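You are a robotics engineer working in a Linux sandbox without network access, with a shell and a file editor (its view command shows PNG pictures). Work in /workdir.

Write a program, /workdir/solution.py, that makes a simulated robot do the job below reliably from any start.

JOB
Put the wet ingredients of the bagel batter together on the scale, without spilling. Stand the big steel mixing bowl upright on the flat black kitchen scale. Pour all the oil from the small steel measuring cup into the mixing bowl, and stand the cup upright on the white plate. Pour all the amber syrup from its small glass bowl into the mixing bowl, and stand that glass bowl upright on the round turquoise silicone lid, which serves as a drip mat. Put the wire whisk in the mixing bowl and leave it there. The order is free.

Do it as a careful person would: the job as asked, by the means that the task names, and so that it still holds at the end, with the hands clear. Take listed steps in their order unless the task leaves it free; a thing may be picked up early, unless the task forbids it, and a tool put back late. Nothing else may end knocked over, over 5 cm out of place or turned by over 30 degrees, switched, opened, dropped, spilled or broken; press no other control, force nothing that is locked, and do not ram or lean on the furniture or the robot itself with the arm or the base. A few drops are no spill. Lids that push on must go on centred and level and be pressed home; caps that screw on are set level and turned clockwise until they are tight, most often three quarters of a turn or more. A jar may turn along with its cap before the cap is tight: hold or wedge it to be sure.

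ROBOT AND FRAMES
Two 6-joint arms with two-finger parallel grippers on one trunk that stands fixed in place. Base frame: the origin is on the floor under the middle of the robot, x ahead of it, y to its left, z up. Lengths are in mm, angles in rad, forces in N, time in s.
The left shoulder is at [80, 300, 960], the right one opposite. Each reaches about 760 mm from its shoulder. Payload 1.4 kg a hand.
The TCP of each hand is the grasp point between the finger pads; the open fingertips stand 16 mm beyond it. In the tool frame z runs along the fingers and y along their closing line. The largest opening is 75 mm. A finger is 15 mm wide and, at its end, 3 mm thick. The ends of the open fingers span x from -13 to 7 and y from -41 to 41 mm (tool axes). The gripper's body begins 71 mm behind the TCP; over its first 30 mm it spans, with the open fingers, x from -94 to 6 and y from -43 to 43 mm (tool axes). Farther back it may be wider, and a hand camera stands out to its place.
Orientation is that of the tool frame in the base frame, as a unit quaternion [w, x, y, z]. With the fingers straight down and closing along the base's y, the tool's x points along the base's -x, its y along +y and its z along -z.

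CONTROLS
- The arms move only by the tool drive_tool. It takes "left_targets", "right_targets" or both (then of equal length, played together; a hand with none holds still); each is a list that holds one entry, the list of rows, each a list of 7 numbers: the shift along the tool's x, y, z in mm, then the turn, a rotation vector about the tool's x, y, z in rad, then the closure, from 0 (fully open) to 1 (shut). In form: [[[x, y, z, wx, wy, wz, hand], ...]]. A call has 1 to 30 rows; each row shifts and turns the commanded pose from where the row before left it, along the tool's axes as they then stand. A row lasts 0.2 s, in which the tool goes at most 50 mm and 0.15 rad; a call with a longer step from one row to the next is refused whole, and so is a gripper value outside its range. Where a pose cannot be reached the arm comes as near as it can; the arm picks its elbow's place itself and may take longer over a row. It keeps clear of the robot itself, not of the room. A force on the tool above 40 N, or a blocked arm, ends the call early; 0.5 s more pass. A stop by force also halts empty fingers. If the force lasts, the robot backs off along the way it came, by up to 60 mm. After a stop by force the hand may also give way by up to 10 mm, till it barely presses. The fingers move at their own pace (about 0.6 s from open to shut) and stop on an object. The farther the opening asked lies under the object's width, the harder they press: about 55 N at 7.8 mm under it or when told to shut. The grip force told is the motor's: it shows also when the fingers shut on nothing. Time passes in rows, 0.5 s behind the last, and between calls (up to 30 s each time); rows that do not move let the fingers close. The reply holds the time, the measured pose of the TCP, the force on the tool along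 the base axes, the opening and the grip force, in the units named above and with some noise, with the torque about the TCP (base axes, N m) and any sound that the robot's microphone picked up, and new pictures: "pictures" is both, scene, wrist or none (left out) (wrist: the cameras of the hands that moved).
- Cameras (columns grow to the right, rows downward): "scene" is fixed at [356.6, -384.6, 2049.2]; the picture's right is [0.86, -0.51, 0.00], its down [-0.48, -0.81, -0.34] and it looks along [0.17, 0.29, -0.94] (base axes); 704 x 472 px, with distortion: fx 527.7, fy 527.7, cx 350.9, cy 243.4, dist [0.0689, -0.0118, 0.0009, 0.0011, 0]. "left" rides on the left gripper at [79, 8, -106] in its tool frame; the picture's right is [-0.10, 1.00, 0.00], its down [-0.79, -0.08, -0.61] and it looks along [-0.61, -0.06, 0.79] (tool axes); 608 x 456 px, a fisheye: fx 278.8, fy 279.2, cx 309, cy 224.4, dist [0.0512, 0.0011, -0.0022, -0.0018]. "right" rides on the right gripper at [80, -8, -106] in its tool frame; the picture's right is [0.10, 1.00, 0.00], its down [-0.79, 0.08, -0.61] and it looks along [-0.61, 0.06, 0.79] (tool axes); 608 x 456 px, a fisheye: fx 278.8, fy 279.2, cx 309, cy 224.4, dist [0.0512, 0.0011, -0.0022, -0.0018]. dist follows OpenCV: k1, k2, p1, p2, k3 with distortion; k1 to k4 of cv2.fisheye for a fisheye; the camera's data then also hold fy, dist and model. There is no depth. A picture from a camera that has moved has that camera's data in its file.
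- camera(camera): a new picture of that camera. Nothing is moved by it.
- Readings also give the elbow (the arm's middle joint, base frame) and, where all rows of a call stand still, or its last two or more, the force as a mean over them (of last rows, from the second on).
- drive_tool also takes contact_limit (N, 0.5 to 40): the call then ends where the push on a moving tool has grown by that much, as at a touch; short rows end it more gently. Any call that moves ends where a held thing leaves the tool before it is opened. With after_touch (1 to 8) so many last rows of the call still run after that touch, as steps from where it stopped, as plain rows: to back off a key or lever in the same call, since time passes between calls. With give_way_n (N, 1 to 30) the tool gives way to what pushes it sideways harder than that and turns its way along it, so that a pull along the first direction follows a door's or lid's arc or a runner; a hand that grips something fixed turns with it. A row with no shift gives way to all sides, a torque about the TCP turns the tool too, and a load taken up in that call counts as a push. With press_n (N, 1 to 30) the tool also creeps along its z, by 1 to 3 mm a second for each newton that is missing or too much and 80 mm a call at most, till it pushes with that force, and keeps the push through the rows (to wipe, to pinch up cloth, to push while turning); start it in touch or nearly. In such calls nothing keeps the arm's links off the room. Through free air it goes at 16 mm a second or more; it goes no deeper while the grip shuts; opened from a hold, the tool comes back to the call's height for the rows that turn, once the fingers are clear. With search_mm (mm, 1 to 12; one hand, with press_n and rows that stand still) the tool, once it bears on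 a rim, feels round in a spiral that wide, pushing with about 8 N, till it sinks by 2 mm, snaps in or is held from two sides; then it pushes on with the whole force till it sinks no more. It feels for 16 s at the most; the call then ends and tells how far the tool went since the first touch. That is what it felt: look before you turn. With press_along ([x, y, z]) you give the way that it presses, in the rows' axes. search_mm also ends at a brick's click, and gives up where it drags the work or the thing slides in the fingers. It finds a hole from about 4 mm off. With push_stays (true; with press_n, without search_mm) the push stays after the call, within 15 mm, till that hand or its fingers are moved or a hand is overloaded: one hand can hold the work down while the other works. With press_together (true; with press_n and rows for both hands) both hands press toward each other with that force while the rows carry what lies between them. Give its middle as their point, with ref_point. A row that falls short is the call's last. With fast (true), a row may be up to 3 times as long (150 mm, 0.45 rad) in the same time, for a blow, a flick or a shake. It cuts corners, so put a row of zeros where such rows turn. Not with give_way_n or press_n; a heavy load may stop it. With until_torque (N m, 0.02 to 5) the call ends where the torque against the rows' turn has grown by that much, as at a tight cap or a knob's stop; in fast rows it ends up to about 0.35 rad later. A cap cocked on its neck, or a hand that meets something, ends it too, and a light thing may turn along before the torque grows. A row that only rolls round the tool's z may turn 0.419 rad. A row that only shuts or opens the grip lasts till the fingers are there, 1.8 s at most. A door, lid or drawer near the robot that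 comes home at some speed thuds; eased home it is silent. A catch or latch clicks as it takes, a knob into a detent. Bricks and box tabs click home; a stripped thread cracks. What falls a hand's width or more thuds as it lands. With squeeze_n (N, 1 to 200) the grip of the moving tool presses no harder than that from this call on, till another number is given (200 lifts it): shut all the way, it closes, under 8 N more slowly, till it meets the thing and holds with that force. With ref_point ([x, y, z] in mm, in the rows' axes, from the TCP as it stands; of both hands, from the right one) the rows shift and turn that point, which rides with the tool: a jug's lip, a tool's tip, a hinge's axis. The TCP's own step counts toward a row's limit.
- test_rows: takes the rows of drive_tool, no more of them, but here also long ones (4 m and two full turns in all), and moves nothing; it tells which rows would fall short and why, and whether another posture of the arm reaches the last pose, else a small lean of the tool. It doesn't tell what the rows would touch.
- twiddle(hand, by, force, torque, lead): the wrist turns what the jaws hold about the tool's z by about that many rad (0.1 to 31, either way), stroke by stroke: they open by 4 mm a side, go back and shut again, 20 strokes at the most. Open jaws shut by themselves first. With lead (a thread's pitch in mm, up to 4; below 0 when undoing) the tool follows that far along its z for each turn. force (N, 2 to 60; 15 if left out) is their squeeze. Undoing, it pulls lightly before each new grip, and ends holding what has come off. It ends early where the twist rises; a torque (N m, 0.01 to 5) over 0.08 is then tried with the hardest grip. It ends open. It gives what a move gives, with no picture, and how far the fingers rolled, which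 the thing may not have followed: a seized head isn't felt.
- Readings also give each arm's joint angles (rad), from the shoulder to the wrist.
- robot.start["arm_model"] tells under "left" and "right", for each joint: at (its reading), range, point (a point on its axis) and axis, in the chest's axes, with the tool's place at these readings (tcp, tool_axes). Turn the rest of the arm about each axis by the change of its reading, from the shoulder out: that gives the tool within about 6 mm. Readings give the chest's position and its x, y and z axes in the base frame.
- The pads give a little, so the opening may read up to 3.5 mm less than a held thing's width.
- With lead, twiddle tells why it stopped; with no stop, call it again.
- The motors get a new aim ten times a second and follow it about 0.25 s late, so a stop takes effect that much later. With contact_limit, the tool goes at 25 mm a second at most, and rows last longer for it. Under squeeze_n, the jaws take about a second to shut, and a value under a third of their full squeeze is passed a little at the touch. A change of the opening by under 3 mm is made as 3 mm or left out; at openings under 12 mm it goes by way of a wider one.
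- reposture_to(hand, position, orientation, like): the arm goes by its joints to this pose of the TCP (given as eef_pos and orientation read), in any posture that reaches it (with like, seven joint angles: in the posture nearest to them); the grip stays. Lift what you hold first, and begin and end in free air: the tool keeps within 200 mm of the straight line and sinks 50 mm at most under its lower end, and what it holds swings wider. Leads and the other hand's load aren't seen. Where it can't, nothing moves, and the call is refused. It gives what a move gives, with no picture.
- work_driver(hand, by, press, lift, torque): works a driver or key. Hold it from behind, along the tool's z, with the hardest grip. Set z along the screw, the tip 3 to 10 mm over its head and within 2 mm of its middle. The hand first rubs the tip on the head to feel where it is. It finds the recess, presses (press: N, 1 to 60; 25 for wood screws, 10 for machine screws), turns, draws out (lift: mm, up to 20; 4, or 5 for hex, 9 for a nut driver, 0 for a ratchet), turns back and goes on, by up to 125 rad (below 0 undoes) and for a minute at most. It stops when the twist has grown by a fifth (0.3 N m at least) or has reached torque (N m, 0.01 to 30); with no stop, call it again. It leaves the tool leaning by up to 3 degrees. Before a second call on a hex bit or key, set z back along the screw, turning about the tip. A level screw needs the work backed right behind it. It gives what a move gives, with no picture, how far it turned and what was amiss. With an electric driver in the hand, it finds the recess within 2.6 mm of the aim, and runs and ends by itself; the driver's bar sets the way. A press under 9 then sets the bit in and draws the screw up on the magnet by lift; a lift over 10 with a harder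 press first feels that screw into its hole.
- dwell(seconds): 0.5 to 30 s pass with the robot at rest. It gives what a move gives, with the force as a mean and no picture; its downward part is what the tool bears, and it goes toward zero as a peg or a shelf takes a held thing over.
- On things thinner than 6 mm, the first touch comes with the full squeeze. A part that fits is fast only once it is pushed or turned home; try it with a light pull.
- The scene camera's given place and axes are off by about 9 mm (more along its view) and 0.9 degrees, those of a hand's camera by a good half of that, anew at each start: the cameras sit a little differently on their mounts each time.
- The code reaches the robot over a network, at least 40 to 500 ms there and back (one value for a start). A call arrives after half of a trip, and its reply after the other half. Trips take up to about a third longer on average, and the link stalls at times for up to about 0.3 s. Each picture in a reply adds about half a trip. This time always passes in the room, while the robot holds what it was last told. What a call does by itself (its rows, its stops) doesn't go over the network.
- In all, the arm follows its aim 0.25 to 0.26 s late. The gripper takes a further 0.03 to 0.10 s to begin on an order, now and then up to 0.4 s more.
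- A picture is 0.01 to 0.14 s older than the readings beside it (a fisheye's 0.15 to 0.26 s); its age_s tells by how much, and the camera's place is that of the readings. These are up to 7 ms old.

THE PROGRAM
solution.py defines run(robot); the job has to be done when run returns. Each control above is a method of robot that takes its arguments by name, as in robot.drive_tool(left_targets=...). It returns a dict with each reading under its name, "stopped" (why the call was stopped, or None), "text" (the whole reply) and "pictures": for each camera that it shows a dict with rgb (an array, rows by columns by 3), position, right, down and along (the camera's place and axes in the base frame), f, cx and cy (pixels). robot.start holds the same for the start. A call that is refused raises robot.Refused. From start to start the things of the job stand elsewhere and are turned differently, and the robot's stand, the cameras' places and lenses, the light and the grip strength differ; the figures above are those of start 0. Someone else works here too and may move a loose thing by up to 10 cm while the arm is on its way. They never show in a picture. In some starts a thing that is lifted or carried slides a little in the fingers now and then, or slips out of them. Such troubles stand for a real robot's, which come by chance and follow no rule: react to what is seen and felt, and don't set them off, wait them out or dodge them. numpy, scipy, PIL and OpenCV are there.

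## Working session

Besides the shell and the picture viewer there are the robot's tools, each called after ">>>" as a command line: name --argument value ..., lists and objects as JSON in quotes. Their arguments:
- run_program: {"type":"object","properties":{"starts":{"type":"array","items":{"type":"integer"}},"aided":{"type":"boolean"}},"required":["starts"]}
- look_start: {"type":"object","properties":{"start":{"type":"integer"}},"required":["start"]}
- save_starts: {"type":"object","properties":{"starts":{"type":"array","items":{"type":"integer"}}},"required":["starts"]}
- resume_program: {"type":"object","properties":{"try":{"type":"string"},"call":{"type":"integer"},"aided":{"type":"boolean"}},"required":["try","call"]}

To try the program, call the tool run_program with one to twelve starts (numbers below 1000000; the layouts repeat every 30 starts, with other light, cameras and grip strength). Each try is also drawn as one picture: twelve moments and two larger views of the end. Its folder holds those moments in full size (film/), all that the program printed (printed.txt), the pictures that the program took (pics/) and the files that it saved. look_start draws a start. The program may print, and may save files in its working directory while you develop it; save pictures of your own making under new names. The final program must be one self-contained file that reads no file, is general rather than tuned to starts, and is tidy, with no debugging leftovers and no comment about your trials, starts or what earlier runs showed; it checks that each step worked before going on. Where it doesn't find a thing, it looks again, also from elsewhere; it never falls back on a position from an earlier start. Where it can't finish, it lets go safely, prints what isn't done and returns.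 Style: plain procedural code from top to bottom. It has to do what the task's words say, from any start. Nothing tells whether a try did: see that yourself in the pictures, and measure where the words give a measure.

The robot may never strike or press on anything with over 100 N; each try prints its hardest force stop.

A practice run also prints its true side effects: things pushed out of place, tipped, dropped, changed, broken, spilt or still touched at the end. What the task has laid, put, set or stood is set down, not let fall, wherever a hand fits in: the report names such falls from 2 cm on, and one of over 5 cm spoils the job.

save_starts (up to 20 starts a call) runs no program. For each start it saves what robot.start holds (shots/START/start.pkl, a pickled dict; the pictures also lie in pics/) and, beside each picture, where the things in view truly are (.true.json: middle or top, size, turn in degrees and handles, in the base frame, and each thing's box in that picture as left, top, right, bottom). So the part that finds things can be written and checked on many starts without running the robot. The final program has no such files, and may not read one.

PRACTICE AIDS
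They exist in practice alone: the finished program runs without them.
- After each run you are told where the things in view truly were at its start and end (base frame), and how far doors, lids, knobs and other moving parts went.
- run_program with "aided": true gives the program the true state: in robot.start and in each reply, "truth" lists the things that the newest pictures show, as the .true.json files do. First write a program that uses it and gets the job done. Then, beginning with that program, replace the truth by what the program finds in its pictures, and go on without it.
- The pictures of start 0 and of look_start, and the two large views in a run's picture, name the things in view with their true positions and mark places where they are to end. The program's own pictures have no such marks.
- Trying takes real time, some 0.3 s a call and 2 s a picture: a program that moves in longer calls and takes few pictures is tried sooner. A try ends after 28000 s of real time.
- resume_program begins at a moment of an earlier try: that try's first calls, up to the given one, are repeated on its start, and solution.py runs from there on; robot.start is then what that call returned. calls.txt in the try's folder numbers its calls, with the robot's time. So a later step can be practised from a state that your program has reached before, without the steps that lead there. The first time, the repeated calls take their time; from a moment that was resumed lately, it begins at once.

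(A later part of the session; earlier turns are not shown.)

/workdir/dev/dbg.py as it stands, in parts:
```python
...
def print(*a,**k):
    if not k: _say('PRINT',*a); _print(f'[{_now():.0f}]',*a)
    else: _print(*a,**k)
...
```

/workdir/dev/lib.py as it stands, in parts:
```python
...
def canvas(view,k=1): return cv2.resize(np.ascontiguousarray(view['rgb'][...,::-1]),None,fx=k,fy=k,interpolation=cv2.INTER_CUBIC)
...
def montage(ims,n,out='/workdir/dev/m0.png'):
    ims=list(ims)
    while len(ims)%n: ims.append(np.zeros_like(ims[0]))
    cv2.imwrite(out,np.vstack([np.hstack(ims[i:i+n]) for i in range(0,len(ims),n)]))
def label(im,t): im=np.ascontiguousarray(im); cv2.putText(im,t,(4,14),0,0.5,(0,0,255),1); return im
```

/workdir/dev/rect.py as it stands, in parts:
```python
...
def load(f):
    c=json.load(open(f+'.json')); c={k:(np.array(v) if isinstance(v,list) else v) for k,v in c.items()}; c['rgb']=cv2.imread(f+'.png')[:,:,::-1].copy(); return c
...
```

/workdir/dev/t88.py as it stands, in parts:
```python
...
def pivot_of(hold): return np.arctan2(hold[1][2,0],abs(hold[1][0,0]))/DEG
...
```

```bash
cd /workdir; cat src/e_scene.py src/f_plan.py
```

```text
# ---------------------------------------------------------------- finding things from above

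CELL = 3.0
MAP = np.stack(np.meshgrid(np.arange(300, 930, CELL), np.arange(-850, 850, CELL), [0.0], indexing="ij"), -1)[:, :, 0]
PATTERN = {  # cue, its height, the band that shows it, the band around it that does not
    "bowl": ("steel", 122, (92, 116), (122, 140)), "scale": ("dark", 16, (-90, -5), (5, 18)),
    "plate": ("white", 16, (0, 92), (106, 118)), "lid": ("teal", 18, (0, 50), (62, 72)),
    "glass": ("amber", 17, (0, 27), (38, 50)), "cup": ("olive", 18, (0, 24), (45, 56)),
}
LEAST_MATCH = {"bowl": 0.45, "scale": 0.45, "plate": 0.45, "lid": 0.7, "glass": 0.5, "cup": 0.78, "whisk": 0.65}
CLEAR_OUTLINE = 0.33


def ramp(value, low, high):
    return np.clip((value - low) / (high - low), 0, 1)


def cues_of(view):
    """Images of how well each pixel matches a kind of surface, judged against the counter."""
    stone = pixels(view, MAP[40:180:2, 160:400:2] + COUNTER * UP)
    stone = stone[read_at(view["shown"], stone) > 0.99]
    base = np.median(read_at(view["lab"], stone), axis=0)
    light = view["lab"][..., 0] / base[0]
    a, b = ((view["lab"][..., i] - base[i] * light) * 62 / base[0] for i in (1, 2))
    rough = np.sqrt(cv2.GaussianBlur((light - cv2.GaussianBlur(light, (0, 0), 1.5))**2, (0, 0), 1.5))
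    smooth = ramp(rough / np.median(read_at(rough, stone)), 0.7, 0.35)
    dark = ramp(light, 0.85, 0.6)
    cues = {"dark": dark, "steel": np.maximum(dark, smooth) if view["model"] == "fisheye" else dark,
            "white": smooth * ramp(light, 1.0, 1.12), "teal": ramp(-a - 0.3 * b, 4, 11),
            "amber": ramp(b, 28, 42), "olive": ramp(b - 1.5 * a, 5, 13) * ramp(b, 48, 38),
            "grey": ramp(np.hypot(a, b), 16, 10), "stone": 1 - smooth, "light": light}
    return {name: cue.astype(np.float32) for name, cue in cues.items()}


def free_cells(view, things, height):
    """Cells of the map at this height which neither the arms nor the things hide."""
    free = cv2.erode(read_at(view["shown"], pixels(view, MAP + height * UP)), np.ones((3, 3))) > 0.99
    for name, (at, axes) in things.items():
        top = at[2] + HEIGHT[name]
        if top >= height and name != "whisk":
            share = (view["position"][2] - top) / (view["position"][2] - height)
            local = (view["position"] * (1 - share) + MAP * share - at) * FLAT @ axes + UP * (HEIGHT[name] - 1)
            free &= norm(local[..., :2]) > RADIUS[name] + 2 if name != "scale" else distance_to(name, local) > 2
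    return free


def best_cell(view, scores, near, farthest):
    """Middle, index and score of the best cell of a stack of maps: on the counter, well in view, and near a place if one is given."""
    allowed = (MAP[..., 0] > COUNTER_EDGE - 10) & (MAP[..., 0] < farthest)
    if view["model"] == "fisheye":
        allowed &= norm(MAP + COUNTER * UP - view["position"]) < 560
    if near is not None:
        allowed &= norm((MAP - near) * FLAT) < 220
    scores = np.where(allowed, scores, -1)
    index, row, column = np.unravel_index(scores.argmax(), scores.shape)
    return MAP[row, column], index, scores.max()


def mean_over(image, cells):
    """For each cell of a map, the mean over a pattern of cells around it."""
    return cv2.filter2D(np.float32(image), -1, np.float32(cells / cells.sum()))


def pattern_cells(yaw):
    steps = np.arange(-66, 67) * CELL
    return np.stack(np.meshgrid(steps, steps, indexing="ij"), -1) @ about(2, yaw)[:2, :2]


def find_by_surface(view, cues, name, others, near):
    """A thing's rough pose and how well it matches, by a patch of its colour and size."""
    cue, height, *bands = PATTERN[name]
    floor = COUNTER if near is None else near[2]
    free = free_cells(view, others, floor + height)
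    image = free * read_at(cues[cue], pixels(view, MAP + (floor + height) * UP))
    yaws, scores = np.arange(-30, 31, 6) * DEG if name == "scale" else np.zeros(1), []
    for yaw in yaws:
        out = box_distance(np.abs(pattern_cells(yaw)) - SCALE_HALF) if name == "scale" else norm(pattern_cells(yaw))
        parts = [(out >= low) & (out < high) for low, high in bands]
        inside, around = (mean_over(image, part) / (0.3 + 0.7 * mean_over(free, part)) for part in parts)
        scores.append(inside - around)
    at, index, score = best_cell(view, np.array(scores), near, BACK_ROW - 10)
    return (at + floor * UP, about(2, yaws[index])), score


def find_whisk(view, cues, others, near):
    """The whisk's handle is a bright, even bar on speckled stone; its wires streak on from one end."""
    light, grey = (read_at(cues[cue], pixels(view, MAP + (COUNTER + 14) * UP)) for cue in ("light", "grey"))
    free = free_cells(view, others, COUNTER + 14)
    bright = grey * ramp(100 * light / (cv2.medianBlur(np.uint8(np.clip(100 * light, 0, 255)), 21) + 1.0), 1.0, 1.2)
    slope = np.stack([cv2.Sobel(light, -1, 0, 1), cv2.Sobel(light, -1, 1, 0)], -1)
    slope /= np.median(norm(slope[40:180][free[40:180]]))
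    yaws, scores = np.arange(0, 180, 3) * DEG, []
    for yaw in yaws:
        lengthwise, crosswise = np.moveaxis(np.abs(slope @ about(2, yaw)[:2, :2]), -1, 0)
        bar = np.where(free, bright + ramp(lengthwise, 0.7, 0.1), 0.8)
        streak = free * grey * (crosswise - lengthwise) / (crosswise + lengthwise + 0.5)
        along, across = np.moveaxis(pattern_cells(yaw), -1, 0)
        middle, short = np.abs(across) < 4.5, np.abs(along) < 56
        left, right = (mean_over(bar, short & (np.abs(across - aside) < 6)) for aside in (19, -19))
        ends = mean_over(bar, middle & (np.abs(np.abs(along) - 69) < 7))
        handle = 0.5 * mean_over(bar, middle & short) - 0.4 * np.maximum(left, right) - 0.1 * ends
        for way in (1, -1):
            wires = mean_over(streak, np.abs(across) < np.interp(way * along, [64, 170, 198], [6, 28, 20], 0, 0))
            scores.append(handle + 2 * np.minimum(wires, 0.17))
    at, index, score = best_cell(view, np.array(scores), near, 720)
    yaw = yaws[index // 2] + np.pi * (index % 2)
    return (at + 78 * level(yaw) + (COUNTER + WHISK_HEIGHT) * UP, about(2, yaw) @ about(1, -WHISK_SLOPE)), score


def find_by_rim(view, name, others, last):
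    """A small vessel's pose by its rim, and how clearly that shows; away from the last pose it has to be clearer."""
    near = (norm((MAP - last[0]) * FLAT) < 130) & (MAP[..., 0] < max(BACK_ROW - 20, last[0][0] + 10))
    at = standing(others, name, (MAP[near], last[1]))[0]
    rim = at[:, None, None] + outline(name, view["position"] - last[0][None])
    clarity = edge_strength(view, slopes_of(view, 1.0), rim).mean(-1) - 0.08 * ramp(norm(at - last[0]), 12, 40)
    clarity *= free_cells(view, without(others, TARGET[name]), COUNTER + 10)[near]
    return (at[clarity.argmax()], last[1]), clarity.max()


def find_spot(view, things):
    """The nearest bare stone where the mixing bowl is out of the arm's way to the glass and the lid, or None."""
    base = min(BASES.values(), key=lambda base: norm(things["lid"][0] - base))
    cells = MAP + COUNTER * UP
    stone = read_at(cues_of(view)["stone"] * view["shown"], pixels(view, cells))
    stone[norm(cells - things["bowl"][0]) < 150] = 1
    good = (mean_over(stone, norm(pattern_cells(0)) < 100) > 0.8) & (MAP[..., 0] > COUNTER_EDGE + 110) & (norm(cells - base) < 600)
    for name, (at, axes) in without(things, "bowl").items():
        good &= distance_to(name, (cells - at) @ axes) > 120
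        if name in ("glass", "lid"):
            good &= np.abs((cells - base) @ np.cross(UP, unit((at - base) * FLAT))) > 200
    return min(cells[good], key=lambda cell: norm(cell - things["bowl"][0]), default=None)


def find_bar(view, hub, edge, shifts):
    """The heading in which a bar with this edge stands out from a hub, and how clearly it shows."""
    yaws, shifts = grid(np.arange(0, 360, 2) * DEG, shifts)
    arcs = straight_arcs(np.array([edge, np.multiply(edge, [1, -1, 1])]), 3).reshape(-1, ARC, 3)
    arcs = (arcs + shifts[:, None, None, None] * [0, 1, 0]) @ inverse(about(2, yaws))[:, None]
    strength = edge_strength(view, slopes_of(view, 0.7), hub + arcs).mean(-1)
    return yaws[strength.argmax()], strength.max()


def leaning_whisk(bowl, heading, roll=0.0):
    """The whisk's pose with its wires on the mixing bowl's floor and its handle on the rim."""
    axes = about(2, heading) @ about(1, WHISK_LEAN) @ about(0, roll)
    return bowl + 32 * level(heading) + 32 * UP - axes @ WHISK_BALLOON, axes


def find_small_vessel(bot, view, cues, name, others):
    """The cup's or the glass's rough pose, or None: by its liquid or, where that is gone or drowned by glare, by its rim."""
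    last = bot["things"].get(name)
    pose, match = find_by_surface(view, cues, name, others, last and last[0])
    if match > LEAST_MATCH[name]:
        bot["emptied"].discard(name)
        return pose
    if not last and view["model"] == "fisheye":
        return None
    glaring = {key: np.maximum(cue, ramp(cues["light"], 1.25, 1.4)) for key, cue in cues.items()}
    pose, clarity = find_by_rim(view, name, others, last or find_by_surface(view, glaring, name, others, None)[0])
    return pose if clarity > CLEAR_OUTLINE + (0 if last else 0.15) else None


def fit_standing(view, things, name, guess):
    return fit_pose(view, name, standing(things, name, guess), (6, 6, 0, 0, 0, 3 * (name == "scale")))


def find_large_thing(view, cues, things, name, others):
    """The pose of the mixing bowl or of a target, or None. Half hidden, it may fit better where it was seen last."""
    last = things.get(name)
    pose, match = find_by_surface(view, cues, name, others, last and last[0])
    if match < LEAST_MATCH[name]:
        return None
    pose, clarity = fit_standing(view, things, name, pose)
    if last:
        unmoved, clarity_there = fit_standing(view, things, name, last)
        if clarity_there > max(clarity, CLEAR_OUTLINE):
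            return unmoved
    return pose


def find(bot, view, cues, name):
    """A thing's pose in a view from above, or None if it does not show."""
    things = bot["things"]
    held = {arm["holds"]: thing_pose(arm["hold"], hand_pose(bot, arm)) for arm in bot["arms"] if arm["holds"]}
    others, near = without({**things, **held}, name), things[name][0] if name in things else None
    if name == "whisk":
        if near is not None and near[2] > COUNTER + 40 and "bowl" in things and view["model"] != "fisheye":
            heading, clarity = find_bar(view, things["bowl"][0], [[72, 9, 108], [158, 9, 163]], np.arange(-18, 19, 6))
            if clarity > CLEAR_OUTLINE:
                return leaning_whisk(things["bowl"][0], heading + np.pi)
        pose, match = find_whisk(view, cues, others, near if near is not None and near[2] < COUNTER + 40 else None)
        return pose if match > LEAST_MATCH[name] else None
    if name not in DRAIN_TIME:
        return find_large_thing(view, cues, things, name, others)
    pose = find_small_vessel(bot, view, cues, name, others)
    if pose is None or any(norm(pose[0] - others[other][0]) < 70 for other in others if other in DRAIN_TIME):
        return None
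    at, axes = fit_standing(view, things, name, pose)[0]
    return at, about(2, find_bar(view, at, [[50, 8, 50], [118, 9, 50]], [0])[0]) if name == "cup" else axes


# ---------------------------------------------------------------- planning grips, rests and pours

WALL = {"bowl": (123.0, 21 * DEG, 26), "cup": (36.5, 2 * DEG, 13), "glass": (39.5, 7 * DEG, 13)}  # radius, flare, depth
OPENING = {"bowl": 62.0, "cup": 46.0, "glass": 48.0, "whisk": 56.0}
BEARABLE_LEAN = {"bowl": 2 * DEG, "cup": 5 * DEG, "glass": 8 * DEG}
POUR_TILTS = {"cup": (33, 54, 76, 97, 118, 18), "glass": (42, 61, 80, 99, 118, 18)}  # degrees; nothing flows before the first
POUR_RADIUS = 90.0
RISES = (0, 35, 75)


def pinch(name, thing, side, x):
    """Tool poses that pinch a vessel's wall, the holds that come of it, and how awkward they are.

    The fingers run along the wall, one way or the other by `side`. x holds the heading from the
    pinch to the vessel's middle, the fingers' dip, and their lean, twist and shift against the wall.
    """
    radius, flare, depth = WALL[name]
    heading, dip, lean, twist, shift = np.moveaxis(x[..., :5], -1, 0)
    inward, cos, sin = level(heading), np.cos(dip)[..., None], np.sin(dip)[..., None]
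    down, along = inward * np.sin(flare) - UP * np.cos(flare), side * np.cross(inward, UP)
    ahead, under = cos * along + sin * down, cos * down - sin * along
    axes = np.stack([under, np.cross(ahead, under), ahead], -1)
    pivot = thing[0] + UP * HEIGHT[name] - radius * inward + depth / 3 * down
    lever = depth * (2 / 3 * down + 0.45 * along * cos / np.maximum(sin, 0.3)) - 16 * ahead
    swing = about(2, twist) @ turn(side * along * lean[..., None])
    pose = pivot + apply(swing, lever + 30 * shift[..., None] * axes[..., 1]), swing @ axes
    awkward = (lean**2 + twist**2) / BEARABLE_LEAN[name]**2 + (dip / DEG - 33)**2 / 36 + 36 * shift**2
    return pose, hold_of((pivot + lever, axes), thing), awkward


def handle_grip(name, thing, side, x):
    """As pinch, for the whisk's handle; x holds the fingers' slant along it and their roll about it."""
    slant, roll = x[..., 0], x[..., 1]
    axes = thing[1] @ about(0, roll) @ about(1, slant) @ np.diag([-side, side, -1.0])
    pose = thing[0] + thing[1] @ WHISK_GRIP - 6 * axes[..., 2], axes
    return pose, hold_of(pose, thing), (slant / DEG / 12)**2 + (roll / DEG / 5)**2


def grip_of(name, thing, side, x):
    return (handle_grip if name == "whisk" else pinch)(name, thing, side, x)


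def sinking_cost(arm, things, name, pose, front=None):
    """What speaks against tool poses that are reached from above; the light mixing bowl gets a wide berth."""
    q, cost = strain(arm, pose, things, front, 24, RISES)
    if name == "bowl":
        return cost
    balls = arm_balls(arm, np.stack([raised(arm, q, rise) for rise in RISES]))
    return cost + 4 * short_of(gap(*balls, {"bowl": things["bowl"]}, False).min(0), 26 if name == "whisk" else 16)


def grip_cost(arm, things, name, pose):
    """What speaks against these tool poses for a grip; the fingers need play on their way down."""
    fingers, radii = placed(finger_balls(OPENING[name]), *pose)
    room = gap(fingers, radii, without(things, name), counter=name != "whisk")
    cost = sinking_cost(arm, things, name, pose) + 4 * short_of(room, 5) + 0.5 * short_of(room, 15)
    if name == "whisk":
        return cost
    play = gap(fingers + np.arange(0, 36, 7)[:, None, None, None] * UP, radii, {name: things[name]}, False).min(0)
    return cost + 4 * short_of(play, 7) + 0.7 * short_of(play, 12)


def rest_of(name, things, y):
    """Poses of a thing in its place and their awkwardness; y holds its heading, then its shift and tilt, or the whisk's roll."""
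    if name == "whisk":
        return leaning_whisk(things["bowl"][0], y[..., 0], y[..., 1]), (y[..., 1] / DEG / 25)**2
    shift, tilt = (np.concatenate([part, 0 * part[..., :1]], -1) for part in (60 * y[..., 1:3], 0.3 * y[..., 3:5]))
    rest = seat_of(things, name) + shift, turn(tilt) @ about(2, y[..., 0])
    return rest, (norm(shift) / 4)**2 + (norm(tilt) / DEG / 2)**2


def drawn_back(pose):
    """Tool poses with the fingers drawn off the whisk; lifted straight up, they might scoop its handle."""
    return pose[0] - 65 * pose[1][..., 2], pose[1]


def rest_cost(arm, things, name, hold, y):
    rest, awkward = rest_of(name, things, y)
    poses = [holding_pose(hold, *rest)]
    poses += [drawn_back(poses[0])] * (name == "whisk")
    cost = sum(sinking_cost(arm, without(things, name), name, pose, finger_balls(OPENING[name])) for pose in poses)
    room = gap(*placed(shell_balls(name), *rest), without(things, name, TARGET[name]), False)
    return cost + awkward + 4 * short_of(room, 6) + 0.3 * short_of(room, 30)


def plan_grip(things, name, arm, side, guess=None):
    """The parameters and the cost of the best grip from which the thing can also be put in its place."""
    def cost(x):
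        pose, hold, awkward = grip_of(name, things[name], side, x)
        stray = 0 if guess is None else 60 * ((x - guess)[:, :5]**2).sum(-1)
        return awkward + stray + grip_cost(arm, things, name, pose) + rest_cost(arm, things, name, hold, x[:, 5:])

    if guess is not None:
        return search(cost, guess, np.full(10, 0.06))
    facing = heading_of(things[name][0] - arm["base"]) + side * np.pi / 2
    first, second = ([0], [0]) if name == "whisk" else (facing + np.array([-0.8, -0.4, 0, 0.4]) * side, [0.55])
    starts = grid(first, second, [0], [0], [0], np.arange(0, 6.2, 0.3), [0], [0], [0], [0]).T
    return search(cost, starts, np.full(10, 0.2), 18, 300)


def choose_grip(arms, things, name):
    """Cost, arm, side and parameters of the best grip.

    A vessel has to pour from it, best of all inward. A grip that has failed gives way to others.
    """
    options = [(250, None, None, None)]
    for arm, side in itertools.product(arms, (1, -1)):
        if max(norm(things[place][0] - arm["base"]) for place in (name, TARGET[name])) < 900:
            x, cost = plan_grip(things, name, arm, side)
            cost += 3 * arm["tried"].count((name, side))**2
            if name in POUR_TILTS and cost < options[0][0]:
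                off = plan_pour(without(things, name), dict(arm, holds=name, hold=grip_of(name, things[name], side, x)[1]))[1]
                cost += 5 * (side != arm["side"]) + short_of(45, off) + 50 * short_of(POUR_RADIUS - 5, off)
            options.append((cost + norm(things[name][0] - arm["base"]) / 100, arm, side, x))
    return min(options, key=lambda option: option[0])


def plan_rest(things, arm, guess=None):
    """Parameters and joint angles that put the held thing in its place."""
    name, hold = arm["holds"], arm["hold"]
    starts = grid(np.arange(0, 6.2, 0.15), [0], [0], [0], [0]).T if guess is None else guess
    y = search(lambda y: rest_cost(arm, things, name, hold, y) + (0 if guess is None else 60 * ((y - guess)**2).sum(-1)),
               starts, np.full(5, 0.15 if guess is None else 0.05))[0]
    return y, solve_arm(arm, *holding_pose(hold, *rest_of(name, things, y)[0]))[0]


def plan_aloft(things, arm, pose, height):
    """Joint angles that hold a thing upright so high above a pose, or nearer by if that is too far."""
    def lifted(y):
        goal = pose[0] + height * UP + y[..., 1:] * [100, 100, height], about(2, y[..., 0]) @ pose[1]
        q, cost = strain(arm, holding_pose(arm["hold"], *goal), things, finger_balls(12))
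        return q, cost + 4 * short_of(gap(*placed(shell_balls(arm["holds"]), *goal), things, False), min(height, 15))

    y = search(lambda y: lifted(y)[1] + 15 * (y**2).sum(-1) + 100 * short_of(y[:, 3], 0), np.zeros(4), np.full(4, 0.4))[0]
    return lifted(y)[0]


def plan_look(things, arm, name, spot, distance, steepness, near):
    """Joint angles near the given ones from which the hand's camera has a free view of a thing at a spot."""
    front, banking = front_balls(arm), tool_pose(arm, near)[1][2, 1]
    aside = -0.25 * np.sign(arm["hold"][0][1]) if arm["holds"] else 0
    shares, in_the_way = np.linspace(0.1, 0.8, 12), without(things, name, "scale", "whisk")

    def cost(q):
        position, axes = tool_pose(arm, q)
        eye = position + axes @ [80, 0, -106]
        sight = spot - eye
        x, y, z = apply(inverse(axes), unit(sight)).T
        aim = (np.arctan2(-x, z) / DEG - 19)**2 / 9 + ((y - aside) / 0.15)**2 + ((axes[:, 2, 1] - banking) / 0.08)**2
        slant = short_of(np.arcsin(-unit(sight)[:, 2]) / DEG, steepness)**2 / 4
        blocked = short_of(gap(eye[:, None] + shares[:, None] * sight[:, None], 12 + 40 * shares, in_the_way, False), 0)
        return (4 * strain(arm, (position, axes), things, front, 40)[1] + aim + slant + 2 * blocked
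                + ((norm(sight) - distance) / 20)**2 + (norm((q - near) * LEVERS) / 80)**2)

    return search(cost, near, np.full(6, 0.3), 16, 240)[0]


def plan_pour(things, arm):
    """Joint angles that tip the held vessel ever farther, and how far its lip strays from the mixing bowl's middle."""
    name, hold, bowl, front = arm["holds"], arm["hold"], things["bowl"][0], front_balls(arm)
    away = heading_of(hold[1].T @ hold[0])

    def tipped(tilt, plan):
        """A plan holds the lip's place on the rim, the heading of the pour and the lip's position."""
        axes = about(2, plan[..., 1]) @ about(1, tilt * DEG) @ about(2, -plan[..., 0])
        lip = RADIUS[name] * level(plan[..., 0]) + HEIGHT[name] * UP
        pose = holding_pose(hold, plan[..., 2:] - apply(axes, lip), axes)
        q, cost = strain(arm, pose, things, front, 30)
        return q, cost + 0.3 * short_of(placed(front, *pose)[0][..., 2].min(-1), bowl[2] + HEIGHT["bowl"] + 22)

    def cost(plan):
        off = norm((plan[:, 2:] + 12 * level(plan[:, 1]) - bowl) * FLAT)
        change = (((plan - before) / [0.1, 0.1, 12, 12, 12])**2).sum(-1)
        return (4 * tipped(tilt, plan)[1] + 40 * short_of(1.0, np.abs(plan[:, 0] - away))
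                + (off / (12 if tilt > 30 else 40))**2 + 0.15 * plan[:, 4] + (1 if plans else 0.1) * change)

    plans = {}
    for tilt in POUR_TILTS[name]:
        facing = heading_of(bowl - arm["base"]) + away - heading_of(hold[1][2])
        before = plans[min(plans, key=lambda other: abs(other - tilt))] if plans else np.r_[away, facing, bowl + 180 * UP]
        plans[tilt] = search(cost, before, [0.3, 0.3, 30, 30, 20], 16, 240)[0]
    stops = np.array([tipped(tilt, plans[tilt])[0] for tilt in sorted(plans)])
    off = max(norm((plan[2:] - bowl) * FLAT) for tilt, plan in plans.items() if tilt > 30)
    return stops, off if room_around(arm, stops, things, front).min() > 4 else np.inf
```

```bash
cd /workdir; cat src/g_job.py
```

```text
# ---------------------------------------------------------------- keeping track of the things

FAR_OUTLINE = {"bowl": 0.36, "cup": 0.37, "glass": 0.42, "lid": 0.46, "plate": 0.46}
NEAR_OUTLINE = {"cup": 0.33, "glass": 0.3, "lid": 0.42, "plate": 0.38}
FAINT_OUTLINE = 0.3  # enough for a vessel that the scene camera shows in the same place
LEAST_WIDTH = 1.5
HOLD_SPREAD = {"bowl": (5, 5, 10, 9, 9, 0), "cup": (4, 4, 5, 7, 7, 0), "glass": (3, 3, 4, 5, 5, 0)}
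GRIP_WIDTHS = {"bowl": (4, 22), "cup": (LEAST_WIDTH, 15), "glass": (LEAST_WIDTH, 15), "whisk": (16, 26)}


def look(bot, view, *names):
    """Renew the places of those things that show in a view; returns the names of those that do not."""
    cues, hidden = cues_of(view), []
    for name in names:
        pose = find(bot, view, cues, name)
        if pose is None:
            hidden.append(name)
        else:
            bot["things"][name] = pose
    return hidden


def look_from_hands(bot, name):
    """Look for a thing with the hands' cameras, first where it was seen last. If it is still there, that truer place stands."""
    things, last = bot["things"], bot["things"].get(name)
    for spot in ([last[0]] if last else []) + list(grid([470, 700], [-360, -120, 120, 360], [COUNTER]).T):
        arm = min(bot["arms"], key=lambda arm: norm(spot - arm["base"]))
        near = np.r_[arm["side"] * heading_of(spot - arm["base"]), 0.4, 1.5, 1.1, PARKED[4:]]
        travel(bot, arm, plan_look(things, arm, name, spot, 400, 58, near))
        hidden = look(bot, hand_view(bot, arm), name)
        park(bot, arm)
        if not hidden:
            if last and norm(things[name][0] - last[0]) < 35:
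                things[name] = last
            return True
        things.pop(name, None)
    return False


def survey(bot):
    """With both arms parked, find all things anew, but for a target that is covered by what stands on it."""
    covered = [TARGET[name] for name, pose in bot["things"].items() if name in PROFILE and on_target(pose)]
    for name in look(bot, scene_view(bot), *without(LEAST_MATCH, *covered)):
        if name not in bot["lost"] and not look_from_hands(bot, name):
            bot["lost"].add(name)
        if name in bot["lost"]:
            bot["things"].pop(name, None)


def check_place(bot, name):
    """Make sure from above that a thing has not been moved; tells whether it shows at all."""
    before = bot["things"][name]
    hidden = look(bot, scene_view(bot), name)
    if norm((bot["things"][name][0] - before[0]) * FLAT) > 20:
        raise Setback(f"the {name} has been moved")
    bot["things"][name] = before
    return not hidden


def sight(bot, arm, name, spread, least):
    """Fit a standing thing's outline in the hand's picture, after a check from above.

    Its height and uprightness are known, so they tell how the hand truly lies. What is left over
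    corrects the thing's place, and with it all that the scene camera has given.
    """
    seen = check_place(bot, name)
    view, (position, tool), guess = hand_view(bot, arm), hand_pose(bot, arm), bot["things"][name]
    (at, axes), clarity = fit_pose(view, name, guess, spread, position)
    if clarity > (FAINT_OUTLINE if seen and name in PROFILE else least):
        righting = turn(np.cross(axes[:, 2], UP))
        shift = position + righting @ (at - position) - guess[0]
        arm["skew"], arm["sag"] = arm["skew"] @ tool.T @ righting @ tool, arm["sag"] + shift[2]
        bot["scene shift"] = bot["scene shift"] + shift * FLAT
        bot["things"].update({other: (pose[0] + shift * FLAT, pose[1]) for other, pose in bot["things"].items()})
    elif not seen:
        raise Setback(f"the {name} does not show where it was")


def sight_whisk(bot, arm, least, leeway):
    """Correct the whisk's place from the hand's picture."""
    before = bot["things"]["whisk"]
    pose, match = fit_handle(hand_view(bot, arm), before, leeway)
    if match < least or norm(pose[0] - before[0] + (pose[1] - before[1]) @ WHISK_GRIP) > leeway:
        raise Setback("the whisk does not show where it was")
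    bot["things"]["whisk"] = pose


def sight_from_afar(bot, arm, name, q):
    """On the way to these joint angles, stop where the hand's camera shows a thing well, and sight it."""
    things, (at, axes) = bot["things"], bot["things"][name]
    if name == "whisk":
        travel(bot, arm, plan_look(things, arm, name, at + axes @ WHISK_HANDLE, 240, 55, raised(arm, q, 110)))
        sight_whisk(bot, arm, 0.48, 150)
    else:
        top, steepness = at + HEIGHT[name] * UP, 54 if name == "bowl" else 33
        travel(bot, arm, plan_look(things, arm, name, top, 150 + 1.3 * RADIUS[name], steepness, raised(arm, q, 90)))
        sight(bot, arm, name, (16, 16, 6, 3, 3, 0), FAR_OUTLINE[name])


def sight_from_near(bot, arm, name):
    """Sight a thing once more from just above it. The mixing bowl is too big for that, and it hides the scale."""
    if name == "whisk":
        sight_whisk(bot, arm, 0.45, 30)
    elif name == "bowl":
        check_place(bot, name)
    elif name != "scale":
        sight(bot, arm, name, (6, 6, 7, 1.5, 1.5, 0), NEAR_OUTLINE[name])


def in_hand(bot, arm):
    return arm["holds"] is not None and grip_width(bot, arm) > LEAST_WIDTH


def well_gripped(bot, arm):
    least, most = GRIP_WIDTHS[arm["holds"]]
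    return least < grip_width(bot, arm) < most


def check_hold(bot, arm):
    if not in_hand(bot, arm):
        raise Setback(f"the {arm['holds']} has slipped out of the hand")


def measure_hold(bot, arm):
    """Correct a vessel's hold from pictures, since it may turn or slide between the fingers."""
    name = arm["holds"]
    check_hold(bot, arm)
    if name == "whisk":
        return
    view, tool = hand_view(bot, arm), hand_pose(bot, arm)
    pose, clarity = fit_pose(view, name, thing_pose(arm["hold"], tool), HOLD_SPREAD[name], tool[0])
    if name == "bowl":
        pose, clarity = fit_pose(scene_view(bot), name, pose, (12, 12, 0, 0, 0, 0))
    if clarity > CLEAR_OUTLINE:
        arm["hold"] = hold_of(tool, pose)


def grip_depth(arm):
    """How far the fingertips reach down the wall of the held vessel."""
    at, axes = arm["hold"]
    return HEIGHT[arm["holds"]] - ([0, 0, 16] - at) @ axes[:, 2]


# ---------------------------------------------------------------- taking, pouring and putting


def hover(bot, arm, q):
    height = {None: 50, "bowl": 55}.get(arm["holds"], 35)
    travel(bot, arm, raised(arm, q, height + 5))
    settle(bot, arm, raised(arm, q, height), 4)


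def let_go(bot, arm):
    """Open the fingers, and note where the thing is left."""
    name, pose = arm["holds"], thing_pose(arm["hold"], hand_pose(bot, arm))
    arm["holds"], bot["things"][name] = None, pose if name == "whisk" else standing(bot["things"], name, pose)
    set_opening(bot, arm, OPENING[name], 5)


def set_down(bot, arm, q):
    """From just above these joint angles, lower the held thing, give its weight over and let go."""
    settle(bot, arm, raised(arm, q, 25), 3)
    check_hold(bot, arm)
    lower(bot, arm, tool_pose(arm, q)[0][2], 6)
    follow(bot, arm, raised(arm, joints(bot, arm), -16), 0.25)
    let_go(bot, arm)


def take(bot, name):
    """Grip a thing and lift it; returns the arm that holds it."""
    things = bot["things"]
    arm, side, x = choose_grip(bot["arms"], things, name)[1:]
    if arm is None:
        raise Setback(f"the {name} is out of reach")

    def grip(guess=None):
        x[:] = plan_grip(things, name, arm, side, guess)[0]
        return solve_arm(arm, *grip_of(name, things[name], side, x)[0])[0]

    arm["tried"].append((name, side))
    set_opening(bot, arm, OPENING[name], 1)
    sight_from_afar(bot, arm, name, grip(x.copy()))
    hover(bot, arm, grip())
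    sight_from_near(bot, arm, name)
    settle(bot, arm, raised(arm, grip(x.copy()), 40))
    lower(bot, arm, grip_of(name, things[name], side, x)[0][0][2] - 25 * (name == "whisk"))
    if name == "whisk":
        sight_whisk(bot, arm, 0.35, 20)
    pose, hold, _ = grip_of(name, things[name], side, x)
    missed = hand_pose(bot, arm)[0] - pose[0]
    if missed[2] > (25 if name == "whisk" else 9):
        arm["berth"] = min(arm["berth"] + 4, 8)
        raise Setback(f"the fingers did not get down around the {name}")
    arm["holds"], arm["hold"] = name, (hold[0] - pose[1].T @ missed * [1, 0, name != "whisk"], hold[1])
    arm["taken from"] = things.pop(name)
    set_opening(bot, arm, 0, 5)
    if not well_gripped(bot, arm):
        let_go(bot, arm)
        raise Setback(f"the fingers missed the {name}")
    lift = np.array([raised(arm, arm["aim"], 25), plan_aloft(things, arm, arm["taken from"], 65)])
    follow(bot, arm, raised(arm, lift, LOAD_SAG[name]), 0.35)
    measure_hold(bot, arm)
    if not well_gripped(bot, arm) or name in WALL and grip_depth(arm) < 0.3 * WALL[name][2]:
        raise Setback(f"the {name} hangs by its very edge")
    return arm


def pour(bot, arm):
    """Tip the held vessel over the mixing bowl, let it drain and right it again."""
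    name = arm["holds"]
    look(bot, scene_view(bot), "bowl")
    stops, off = plan_pour(bot["things"], arm)
    if off > POUR_RADIUS:
        raise Setback(f"there is no safe way to pour from the {name}")
    travel(bot, arm, stops[0])
    settle(bot, arm, stops[0], 6)
    check_place(bot, "bowl")
    check_hold(bot, arm)
    stops += arm["aim"] - stops[0]
    try:
        follow(bot, arm, stops[1:], 0.25)
        bot["readings"] = bot["robot"].dwell(seconds=DRAIN_TIME[name])
        bot["emptied"].add(name)
    finally:
        follow(bot, arm, stops[norm((stops - arm["aim"]) * LEVERS).argmin()::-1], 0.5)


def put(bot, arm):
    """Set the held thing down in its place."""
    things, name, target = bot["things"], arm["holds"], TARGET[arm["holds"]]
    check_hold(bot, arm)
    if not on_target(arm["taken from"]):
        look(bot, scene_view(bot), target)
    if name != "bowl":
        sight_from_afar(bot, arm, target, plan_rest(things, arm)[1])
        measure_hold(bot, arm)
    plan, rest = plan_rest(things, arm)
    hover(bot, arm, rest)
    sight_from_near(bot, arm, target)
    measure_hold(bot, arm)
    set_down(bot, arm, plan_rest(things, arm, plan)[1])
    arm["tried"].clear()
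    if name == "whisk":
        follow(bot, arm, solve_arm(arm, *drawn_back(tool_pose(arm, arm["aim"])))[0], 0.3)


def deliver(bot, arm):
    """Empty the held thing if it is to pour, and put it in its place; both are tried up to three times."""
    for _ in range(3):
        try:
            if is_full(bot, arm["holds"]):
                pour(bot, arm)
            put(bot, arm)
        except Setback as trouble:
            print("Setback:", trouble)
        if not in_hand(bot, arm):
            return


def clear_hands(bot):
    """Set back what could not be delivered, draw the fingers off and park the arms."""
    for arm in bot["arms"]:
        if in_hand(bot, arm):
            back = plan_aloft(bot["things"], arm, arm["taken from"], 0)
            hover(bot, arm, back)
            set_down(bot, arm, back)
        if arm["holds"]:
            let_go(bot, arm)
        if norm(arm["aim"] - PARKED) > 0.01:
            follow(bot, arm, raised(arm, arm["aim"], 75), 0.4)
            park(bot, arm)


# ---------------------------------------------------------------- the job

STEPS = {"bowl": "stand the mixing bowl on the scale", "glass": "pour the syrup and stand its bowl on the lid",
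         "cup": "pour the oil and stand its cup on the plate", "whisk": "put the whisk in the mixing bowl"}


def new_bot(robot):
    bot = {"robot": robot, "readings": robot.start, "arms": [], "things": {}, "scene shift": np.zeros(3),
           "emptied": set(), "lost": set(), "tries": dict.fromkeys(STEPS, 0)}
    for name, side in (("left", -1), ("right", 1)):
        arm = {"name": name, "side": side, "base": BASES[name], "skew": np.eye(3), "sag": USUAL_SAG,
               "mount": np.zeros(3), "berth": 0, "opening": FULL_OPENING, "holds": None, "tried": []}
        bot["arms"].append(dict(arm, aim=joints(bot, arm)))
    return bot


def get_ready(bot, arm):
    """Draw an arm back from the counter, then up and out of the scene camera's view."""
    follow(bot, arm, [arm["aim"] + [0, -0.25, 0.25, 0, 0, 0], np.r_[arm["aim"][0], PARKED[1:]], PARKED])
    calibrate_mount(bot, arm)
    anchor(bot, arm, PARKED)


def open_steps(bot):
    return [name for name in STEPS if not in_place(bot["things"], name) or is_full(bot, name)]


def workable_steps(bot):
    return [name for name in open_steps(bot) if bot["tries"][name] < 6 and {"bowl", name, TARGET[name]} <= set(bot["things"])]


def make_way(bot):
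    """If on the scale the mixing bowl hampers the grip on the glass, it has to wait on the counter until that is done."""
    things = bot["things"]
    if "glass" not in workable_steps(bot) or "scale" not in things:
        things.pop("spot", None)
    elif "spot" not in things:
        places = things["bowl"][0] if in_place(things, "bowl") else seat_of(things, "bowl"), find_spot(scene_view(bot), things)
        if places[1] is not None:
            on_scale, aside = (choose_grip(bot["arms"], dict(things, bowl=(at, np.eye(3))), "glass")[0] for at in places)
            if aside + 15 < on_scale:
                things["spot"] = places[1], np.eye(3)


def run(robot):
    bot = new_bot(robot)
    for arm in bot["arms"]:
        try:
            get_ready(bot, arm)
        except (Setback, robot.Refused) as trouble:
            print("Setback:", trouble)
    for _ in range(28):
        try:
            clear_hands(bot)
            survey(bot)
            make_way(bot)
            if not workable_steps(bot):
                break
            name = workable_steps(bot)[0]
            bot["tries"][name] += 1
            deliver(bot, take(bot, name))
        except (Setback, robot.Refused) as trouble:
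            print("Setback:", trouble)
    bot["things"].pop("spot", None)
    for name in open_steps(bot):
        print("Not done:", STEPS[name])
    if not open_steps(bot):
        print("All four steps are done.")
```

```bash
cd /workdir; cat dev/dbg.py; cat dev/world.py; cat dev/p3.py; cat dev/t88.py; cat dev/t89.py; cat dev/lib.py
```

```text
# ======== debug layer
np.set_printoptions(precision=1,suppress=True,linewidth=200)
LOG=[]; BOT=[None]; TRUTH={}
def _now(): return BOT[0]['readings']['time'] if BOT[0] else 0
_OUT=[None]
def _say(*a):
    if _OUT[0] is None: _OUT[0]=open('dbg.txt','w')
    print(f'[{_now():5.1f}]',*a,file=_OUT[0],flush=True)
def _moved(raw):
    held=[a['holds'] for a in BOT[0]['arms']] if BOT[0] else []
    for n,p in true_things(raw).items():
        o=TRUTH.get('T',{}).get(n)
        if o is not None and n not in held and norm(p[0]-o[0])>4: _say('  ** TRUE MOVE',n,(p[0]-o[0]).round(),'to',p[0].round(),_tiltof(raw,n))
def _tiltof(raw,name):
    for t in raw:
        if NAMES.get(t['name'])==name: return {k:v for k,v in t.items() if k not in('name','box','size','handles','centre','top')}
class _Robot:
    def __init__(s,r): s.r=r; s.start=r.start; s.Refused=r.Refused; s.n=0
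    def __getattr__(s,n):
        def f(**k):
            o=getattr(s.r,n)(**k); s.n+=1
            if o.get('truth') and o.get('pictures'):
                _moved(o['truth']); TRUTH['raw']=o['truth']; TRUTH['T']=dict(TRUTH.get('T',{}),**true_things(o['truth']))
            if o.get('stopped'): _say('STOPPED',n,o['stopped'])
            return o
        return f
def _wrap(name,before=None,after=None):
    f=globals()[name]
    def g(*a,**k):
        b=before(*a,**k) if before else None
        o=f(*a,**k)
        if after: after(o,b,*a,**k)
        return o
    globals()[name]=g
def _err(name,pose):
    T=TRUTH.get('T',{})
    return (pose[0]-T[name][0]).round() if name in T else ''
def _tilt(name):
    for t in TRUTH.get('raw',[]):
        if NAMES.get(t['name'])==name: return {k:v for k,v in t.items() if k not in('name','box','size','handles','centre','top')}
LAST={}
def _pack(v): return dict({k:x for k,x in v.items() if k!='lab'},shown=np.packbits(v['shown']>0))
def _fit(o,b,view,name,guess,spread,pivot=None,samples=0):
    LAST['score']=o[1]
    if view['model']=='fisheye':
        LOG.append({'kind':'fit','t':_now(),'view':_pack(view),'name':name,'guess':guess,'spread':spread,'pivot':pivot,'pose':o[0],'score':o[1],'truth':TRUTH.get('T')})
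_wrap('fit_pose',after=_fit)
def _sv(o,b,bot):
    LOG.append({'kind':'scene','t':_now(),'view':_pack(o),'things':dict(bot['things']),'arms':[dict(a) for a in bot['arms']],'readings':{k:v for k,v in bot['readings'].items() if k not in('pictures',)},'truth':TRUTH.get('T')})
_wrap('scene_view',after=_sv)
_wrap('find_by_surface',after=lambda o,b,*a:LAST.update(match=o[1]))
_wrap('find_by_rim',after=lambda o,b,*a:_say('    rim',round(o[1],2)))
_wrap('find_whisk',after=lambda o,b,*a:LAST.update(match=o[1]))
def _find(o,b,bot,view,cues,name):
    old=bot['things'].get(name)
    _say('  find',view['model'][:4],name,f"match {LAST['match']:.2f}",'NONE' if o is None else f"edge {LAST.get('score',0):.2f} at {o[0].round()} err {_err(name,o)} moved {'' if old is None else (o[0]-old[0]).round()}")
_wrap('find',after=_find)
def _sight(o,b,bot,arm,name,*a):
    _say('  sight',name,f"{LAST['score']:.2f} shift",(bot['things'][name][0]-b).round(),'skew',turn_of(arm['skew'])/DEG,f"sag {arm['sag']:.1f}",'err',_err(name,bot['things'][name]))
_wrap('sight',before=lambda bot,arm,name,*a:bot['things'][name][0],after=_sight)
def _fh(o,b,view,guess,*a):
    T=TRUTH.get('T',{}).get('whisk'); g=lambda p:p[0]+p[1]@WHISK_GRIP
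    _say('  handle',f"{o[1]:.2f} shift",((g(o[0])-g(guess))@guess[1])[:2].round(),'err',((g(o[0])-g(T))@T[1])[:2].round() if T else '')
    LOG.append({'kind':'handle','t':_now(),'view':_pack(view),'name':'whisk','guess':guess,'pose':o[0],'score':o[1],'truth':TRUTH.get('T')})
_wrap('fit_handle',after=_fh)
_wrap('find_bar',after=lambda o,b,v,hub,edge,sh:len(sh)>1 and _say('    leaning',round(o[1],2)))
def _mh(o,b,bot,arm):
    if arm['holds']=='whisk': return
    p=thing_pose(arm['hold'],hand_pose(bot,arm)); p0=thing_pose(b,hand_pose(bot,arm))
    _say('  hold',arm['holds'],f"{LAST['score']:.2f} w {grip_width(bot,arm)} d {grip_depth(arm):.0f} change",(arm['hold'][0]-b[0]).round(),(turn_of(arm['hold'][1]@b[1].T)/DEG).round(),'err before',_err(arm['holds'],p0),'after',_err(arm['holds'],p),f"tilt {tilt_of(p0[1])/DEG:.0f}->{tilt_of(p[1])/DEG:.0f}",_tilt(arm['holds']))
_wrap('measure_hold',before=lambda bot,arm:arm['hold'],after=_mh)
_wrap('choose_grip',after=lambda o,b,arms,things,name:_say('GRIP',name,round(o[0],1),*([o[1]['name'],o[2],(o[3][:4]/DEG).round()] if o[1] else [])))
_wrap('make_way',after=lambda o,b,bot:'spot' in bot['things'] and _say('SPOT',bot['things']['spot'][0]))
_wrap('new_bot',after=lambda o,b,r:BOT.__setitem__(0,o))
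_wrap('calibrate_mount',after=lambda o,b,bot,arm:_say('mount',arm['name'],arm['mount']))
def _settle(o,b,bot,arm,goal,*a):
    p,w=hand_pose(bot,arm),tool_pose(arm,goal)
    _say('  settle',bot['robot'].n-b,'calls, off',(p[0]-w[0]),f"{norm(turn_of(p[1].T@w[1]))/DEG:.1f} deg")
_wrap('settle',before=lambda bot,*a:bot['robot'].n,after=_settle)
_wrap('lower',before=lambda bot,*a:bot['robot'].n,after=lambda o,b,bot,arm,h,*a:_say('  lower',bot['robot'].n-b,f"calls, left {hand_pose(bot,arm)[0][2]-h:.1f} lag {hand_pose(bot,arm)[0][2]-tool_pose(arm,arm['aim'])[0][2]:.1f}"))
def _anchor(bot,arm,q):
    if q is not PARKED: _say('  ANCHOR aim',(arm['aim']/DEG).round(),'read',(q/DEG).round(),bot['readings']['text'][:900])
_wrap('anchor',before=_anchor)
_wrap('check_place',before=lambda bot,name:_say('  CHECK',name))
_wrap('let_go',before=lambda bot,arm:_say('  width',grip_width(bot,arm)))
for _n in ('take','pour','put','let_go','park','look_from_hands'):
    _wrap(_n,before=(lambda n:lambda bot,*a:_say(n.upper(),*[x if isinstance(x,str) else x['name'] for x in a],'call',bot['robot'].n))(_n))
_print=print
def print(*a,**k):
    if not k: _say('PRINT',*a); _print(f'[{_now():.0f}]',*a)
    else: _print(*a,**k)
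_run=run
def run(robot):
    try: _run(_Robot(robot))
    finally: pickle.dump(LOG,open('log.pkl','wb'))
_wrap('plan_pour',after=lambda o,b,things,arm:arm is not None and any(arm is a for a in BOT[0]['arms']) and _say('  pour plan off',round(o[1])))
import json,pickle
NAMES={'steel mixing bowl':'bowl','measuring cup':'cup','glass syrup bowl':'glass','silicone cup lid':'lid','side plate':'plate','kitchen scale pan':'scale','whisk':'whisk'}
def true_things(T):
    out={}
    for t in T:
        n=NAMES.get(t['name'])
        if not n: continue
        if n=='scale': out[n]=(np.array([t['top'][0]-18,t['top'][1],910.]),np.eye(3)); continue
        c=np.array(t['centre'],float); yaw=t['yaw']*DEG; A=about(2,yaw if n in('cup','whisk') else 0.)
        if n=='whisk': c[2]=929.3; A=A@about(1,-WHISK_SLOPE)
        else: c[2]-=HEIGHT[n]/2
        if n=='cup': c-=43.5*level(yaw)
        out[n]=(c,A)
    return out
def start_things(s): return true_things(json.load(open(f'/workdir/shots/{s}/pics/000_scene.true.json'))['things'])
def mk_arm(name): 
    s=1 if name=='right' else -1
    return {'name':name,'side':s,'base':np.array([60,-300.*s,960]),'skew':np.eye(3),'sag':0.,'mount':np.zeros(3),'berth':0,'opening':75.,'holds':None,'tried':[]}


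def run(robot):
    np.set_printoptions(precision=1,suppress=True,linewidth=200)
    bot=new_bot(robot); r=robot.start
    arm=min(bot['arms'],key=lambda a:r[a['name']+'_eef_pos'][2]); side=arm['name']
    def tell(tag):
        r=bot['readings']; p,A=hand_pose(bot,arm)
        w=[t for t in robot.camera(camera=side).get('truth') or [] if t['name']=='whisk']
        if w:
            c,h=np.array(w[0]['centre'],float),np.array(w[0]['handles'][0],float); d=unit(c-h)@A
            print(tag,'z',round(p[2]),'w',r[side+'_grip_width'],'gf',r[side+'_gripper_force'],'handle in tool',(h-p)@A,'pivot',round(np.arctan2(d[2],abs(d[0]))/DEG),w[0]['foot_top_z'])
    arm['opening']=0; tell('start')
    anchor(bot,arm,joints(bot,arm))
    try:
        follow(bot,arm,raised(arm,arm['aim'],30),0.35); tell('lifted')
        for f in (40,30,22,16,12,9,6,4,3,2):
            set_opening(bot,arm,0,8,squeeze_n=f); tell(f'squeeze {f}')
    except Setback as e: print(e); tell('end')
exec(open('/workdir/dev/lib.py').read())
import json
R=float(sys.argv[1]) if len(sys.argv)>1 else 10.2
# x, radius, share of the way round to the grazing line
HANDLE_ARCS=np.vstack([straight_arcs(np.array([[[-131,R,s],[-28,R,s]] for s in (1,-1)]),5).reshape(-1,ARC,3),
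   straight_arcs(np.array([[[x,r,-0.8],[x,r,0.8]] for x,r in ((-134,R-0.5),(-26,R),(-18,8))]),1).reshape(-1,ARC,3)])
_outline=outline
def outline(name,eye):
    if name!='whisk': return _outline(name,eye)
    x,r,share=np.moveaxis(HANDLE_ARCS,-1,0)
    angle=np.arctan2(eye[:,2],eye[:,1])[:,None,None]+share*np.arccos(R/norm(eye[:,1:]))[:,None,None]
    return np.stack([x+0*angle,r*np.cos(angle),r*np.sin(angle)],-1)
def overlay(v,pose,col,im=None):
    im=canvas(v) if im is None else im
    dots(im,v,outline('whisk',((v['position']-pose[0])@pose[1])[None])@pose[1].T+pose[0],col); return im
def pivot_of(hold): return np.arctan2(hold[1][2,0],abs(hold[1][0,0]))/DEG
def square(hold):
    x=unit(hold[1][:,0]*[1,0,1]); y=np.array([0,1.,0])*np.sign(hold[1][1,1]); A=np.stack([x,y,np.cross(x,y)],-1)
    g=(hold[0]+hold[1]@WHISK_GRIP)*[1,0,1]; return g-A@WHISK_GRIP,A
if __name__=='__main__':
  D=pickle.load(open('/workdir/dev/held.pkl','rb')); ims=[]; rows=[]
  for d in D:
    v=unpack(d['view']); arm=d['arm']; bot={'readings':d['readings']}; tool=hand_pose(bot,arm); h0=square(arm['hold']); out=[]
    for off in (0,-18,18):
        S=about(1,off*DEG); g=h0[0]+h0[1]@WHISK_GRIP; h=(g+S@(h0[0]-g),S@h0[1]); guess=thing_pose(h,tool)
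        p,c=fit_pose(v,'whisk',guess,(10,1.2,4,0,14,1.5),guess[0]+guess[1]@WHISK_GRIP); h1=hold_of(tool,p)
        tip=(np.array([0,0,8.])-h1[0])@h1[1]; out.append((pivot_of(h1)-pivot_of(h0),tip[0],(np.array([0,0,16.])-h1[0])@h1[1][:,2],c))
        if off==0: ims.append(label(overlay(v,p,(0,0,255))[:330,220:400],d['id']))
    rows.append(out[0]); print(d['id'],f"plan {pivot_of(h0):.0f} |",' | '.join('dp %.0f x %.0f depth %.0f c %.2f'%o for o in out),flush=True)
  print(np.median(rows,0),np.std(rows,0)); montage(ims,10)
exec(open('/workdir/dev/t88.py').read().split("if __name__")[0].replace("float(sys.argv[1]) if len(sys.argv)>1 else 10.2","10.2"))
D=pickle.load(open('/workdir/dev/held.pkl','rb')); ims=[]
def rect(v,pose,xs=np.arange(-145,0,.4),us=np.arange(-18,18,.25)):
    eye=(v['position']-pose[0])@pose[1]; f=np.arctan2(eye[2],eye[1]); dist=norm(eye[1:])
    X,U=np.meshgrid(xs[::-1],us,indexing='ij'); a=f+np.arccos(U/dist)
    P=np.stack([X,np.abs(U)*np.cos(np.where(U>0,a,f-np.arccos(np.abs(U)/dist))),np.abs(U)*np.sin(np.where(U>0,a,f-np.arccos(np.abs(U)/dist)))],-1)
    return cv2.remap(np.ascontiguousarray(v['rgb'][...,::-1]),pixels(v,pose[0]+P@pose[1].T).astype(np.float32),None,cv2.INTER_CUBIC)
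for d in D[:33]:
    v=d['view']; arm=d['arm']; tool=hand_pose({'readings':d['readings']},arm)
    im=rect(v,thing_pose(square(arm['hold']),tool))
    for u in (-10,10):
        for y in range(0,360,50): im[y:y+3,int((u+18)*4)]=(0,0,255)
    ims.append(label(im,d['id']))
montage(ims,11)
import glob,sys,os,time
for f in sorted(glob.glob('/workdir/src/*.py')): exec(compile(open(f).read(),f,'exec'))
exec(open('/workdir/dev/world.py').read())
np.set_printoptions(precision=1,suppress=True,linewidth=170)
def logs(run,s="*"): return pickle.load(open(glob.glob(f"/workdir/runs/{run:03d}_start{s}/log.pkl")[0],"rb"))
def unpack(v):
    w=view_of(v); return dict(v,lab=w['lab'],shown=np.unpackbits(v['shown'])[:w['shown'].size].reshape(w['shown'].shape).astype(np.float32))
def start(s): return pickle.load(open(f'/workdir/shots/{s}/start.pkl','rb'))
def canvas(view,k=1): return cv2.resize(np.ascontiguousarray(view['rgb'][...,::-1]),None,fx=k,fy=k,interpolation=cv2.INTER_CUBIC)
def dots(im,view,P,col,k=1):
    for u,v in pixels(view,P).reshape(-1,2):
        if abs(u)<3000 and abs(v)<3000: cv2.circle(im,(int(round((u+.5)*k-.5)),int(round((v+.5)*k-.5))),0 if k==1 else 1,col,-1)
def ring(at,r,z,n=90): return at+UP*z+r*level(np.linspace(0,2*np.pi,n,endpoint=False))
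def montage(ims,n,out='/workdir/dev/m0.png'):
    ims=list(ims)
    while len(ims)%n: ims.append(np.zeros_like(ims[0]))
    cv2.imwrite(out,np.vstack([np.hstack(ims[i:i+n]) for i in range(0,len(ims),n)]))
def label(im,t): im=np.ascontiguousarray(im); cv2.putText(im,t,(4,14),0,0.5,(0,0,255),1); return im
```

```bash
cd /workdir; ls runs | tail -22; python3 - <<'E'
exec(open('/workdir/dev/t88.py').read().split("if __name__")[0])
D=pickle.load(open('/workdir/dev/held.pkl','rb'))
print([ (d['id'],d['arm']['name'][0],round(pivot_of(d['arm']['hold'])),int(np.sign(d['arm']['hold'][1][0,0]))) for d in D])
ims=[label(canvas(d['view'])[:340,190:430],d['id']) for d in D[:39:2]]
montage(ims,7)
E
```

```text
052_start7106
052_start9117
053_start300
053_start301
053_start302
053_start303
053_start304
053_start305
053_start306
053_start307
053_start308
053_start309
053_start310
053_start311
054_start306
055_start306
056_start306
057_start305
058_start307
059_start305
060_start305
061_start306
[('044_107', 'l', 6, 1), ('044_111', 'r', 6, 1), ('044_126', 'l', -18, 1), ('044_136', 'l', -12, 1), ('044_62', 'r', -2, 1), ('044_71', 'r', 0, 1), ('044_73', 'l', -21, 1), ('044_80', 'l', -9, 1), ('044_81', 'r', 6, 1), ('044_82', 'l', -24, 1), ('044_83', 'l', -22, 1), ('047_240', 'l', 0, 1), ('047_241', 'r', -2, 1), ('047_242', 'r', -3, 1), ('047_244', 'l', -11, 1), ('047_245', 'l', 17, -1), ('047_246', 'l', -19, 1), ('047_247', 'r', 0, 1), ('047_248', 'r', 5, 1), ('047_249', 'l', -23, 1), ('047_250', 'r', -3, 1), ('047_251', 'r', 0, 1), ('047_252', 'r', -1, 1), ('048_253', 'l', -19, 1), ('048_254', 'r', 0, 1), ('048_255', 'r', 6, 1), ('048_256', 'l', -12, 1), ('048_257', 'l', 5, 1), ('048_258', 'r', 8, 1), ('048_259', 'r', -1, 1), ('048_260', 'l', -7, 1), ('048_261', 'l', -22, 1), ('048_262',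 'l', -12, 1), ('048_263', 'l', -22, 1), ('048_264', 'r', 17, -1), ('052_231', 'r', 6, 1), ('052_64805', 'l', 16, -1), ('052_7106', 'r', -3, 1), ('052_9117', 'r', 5, 1)]
```

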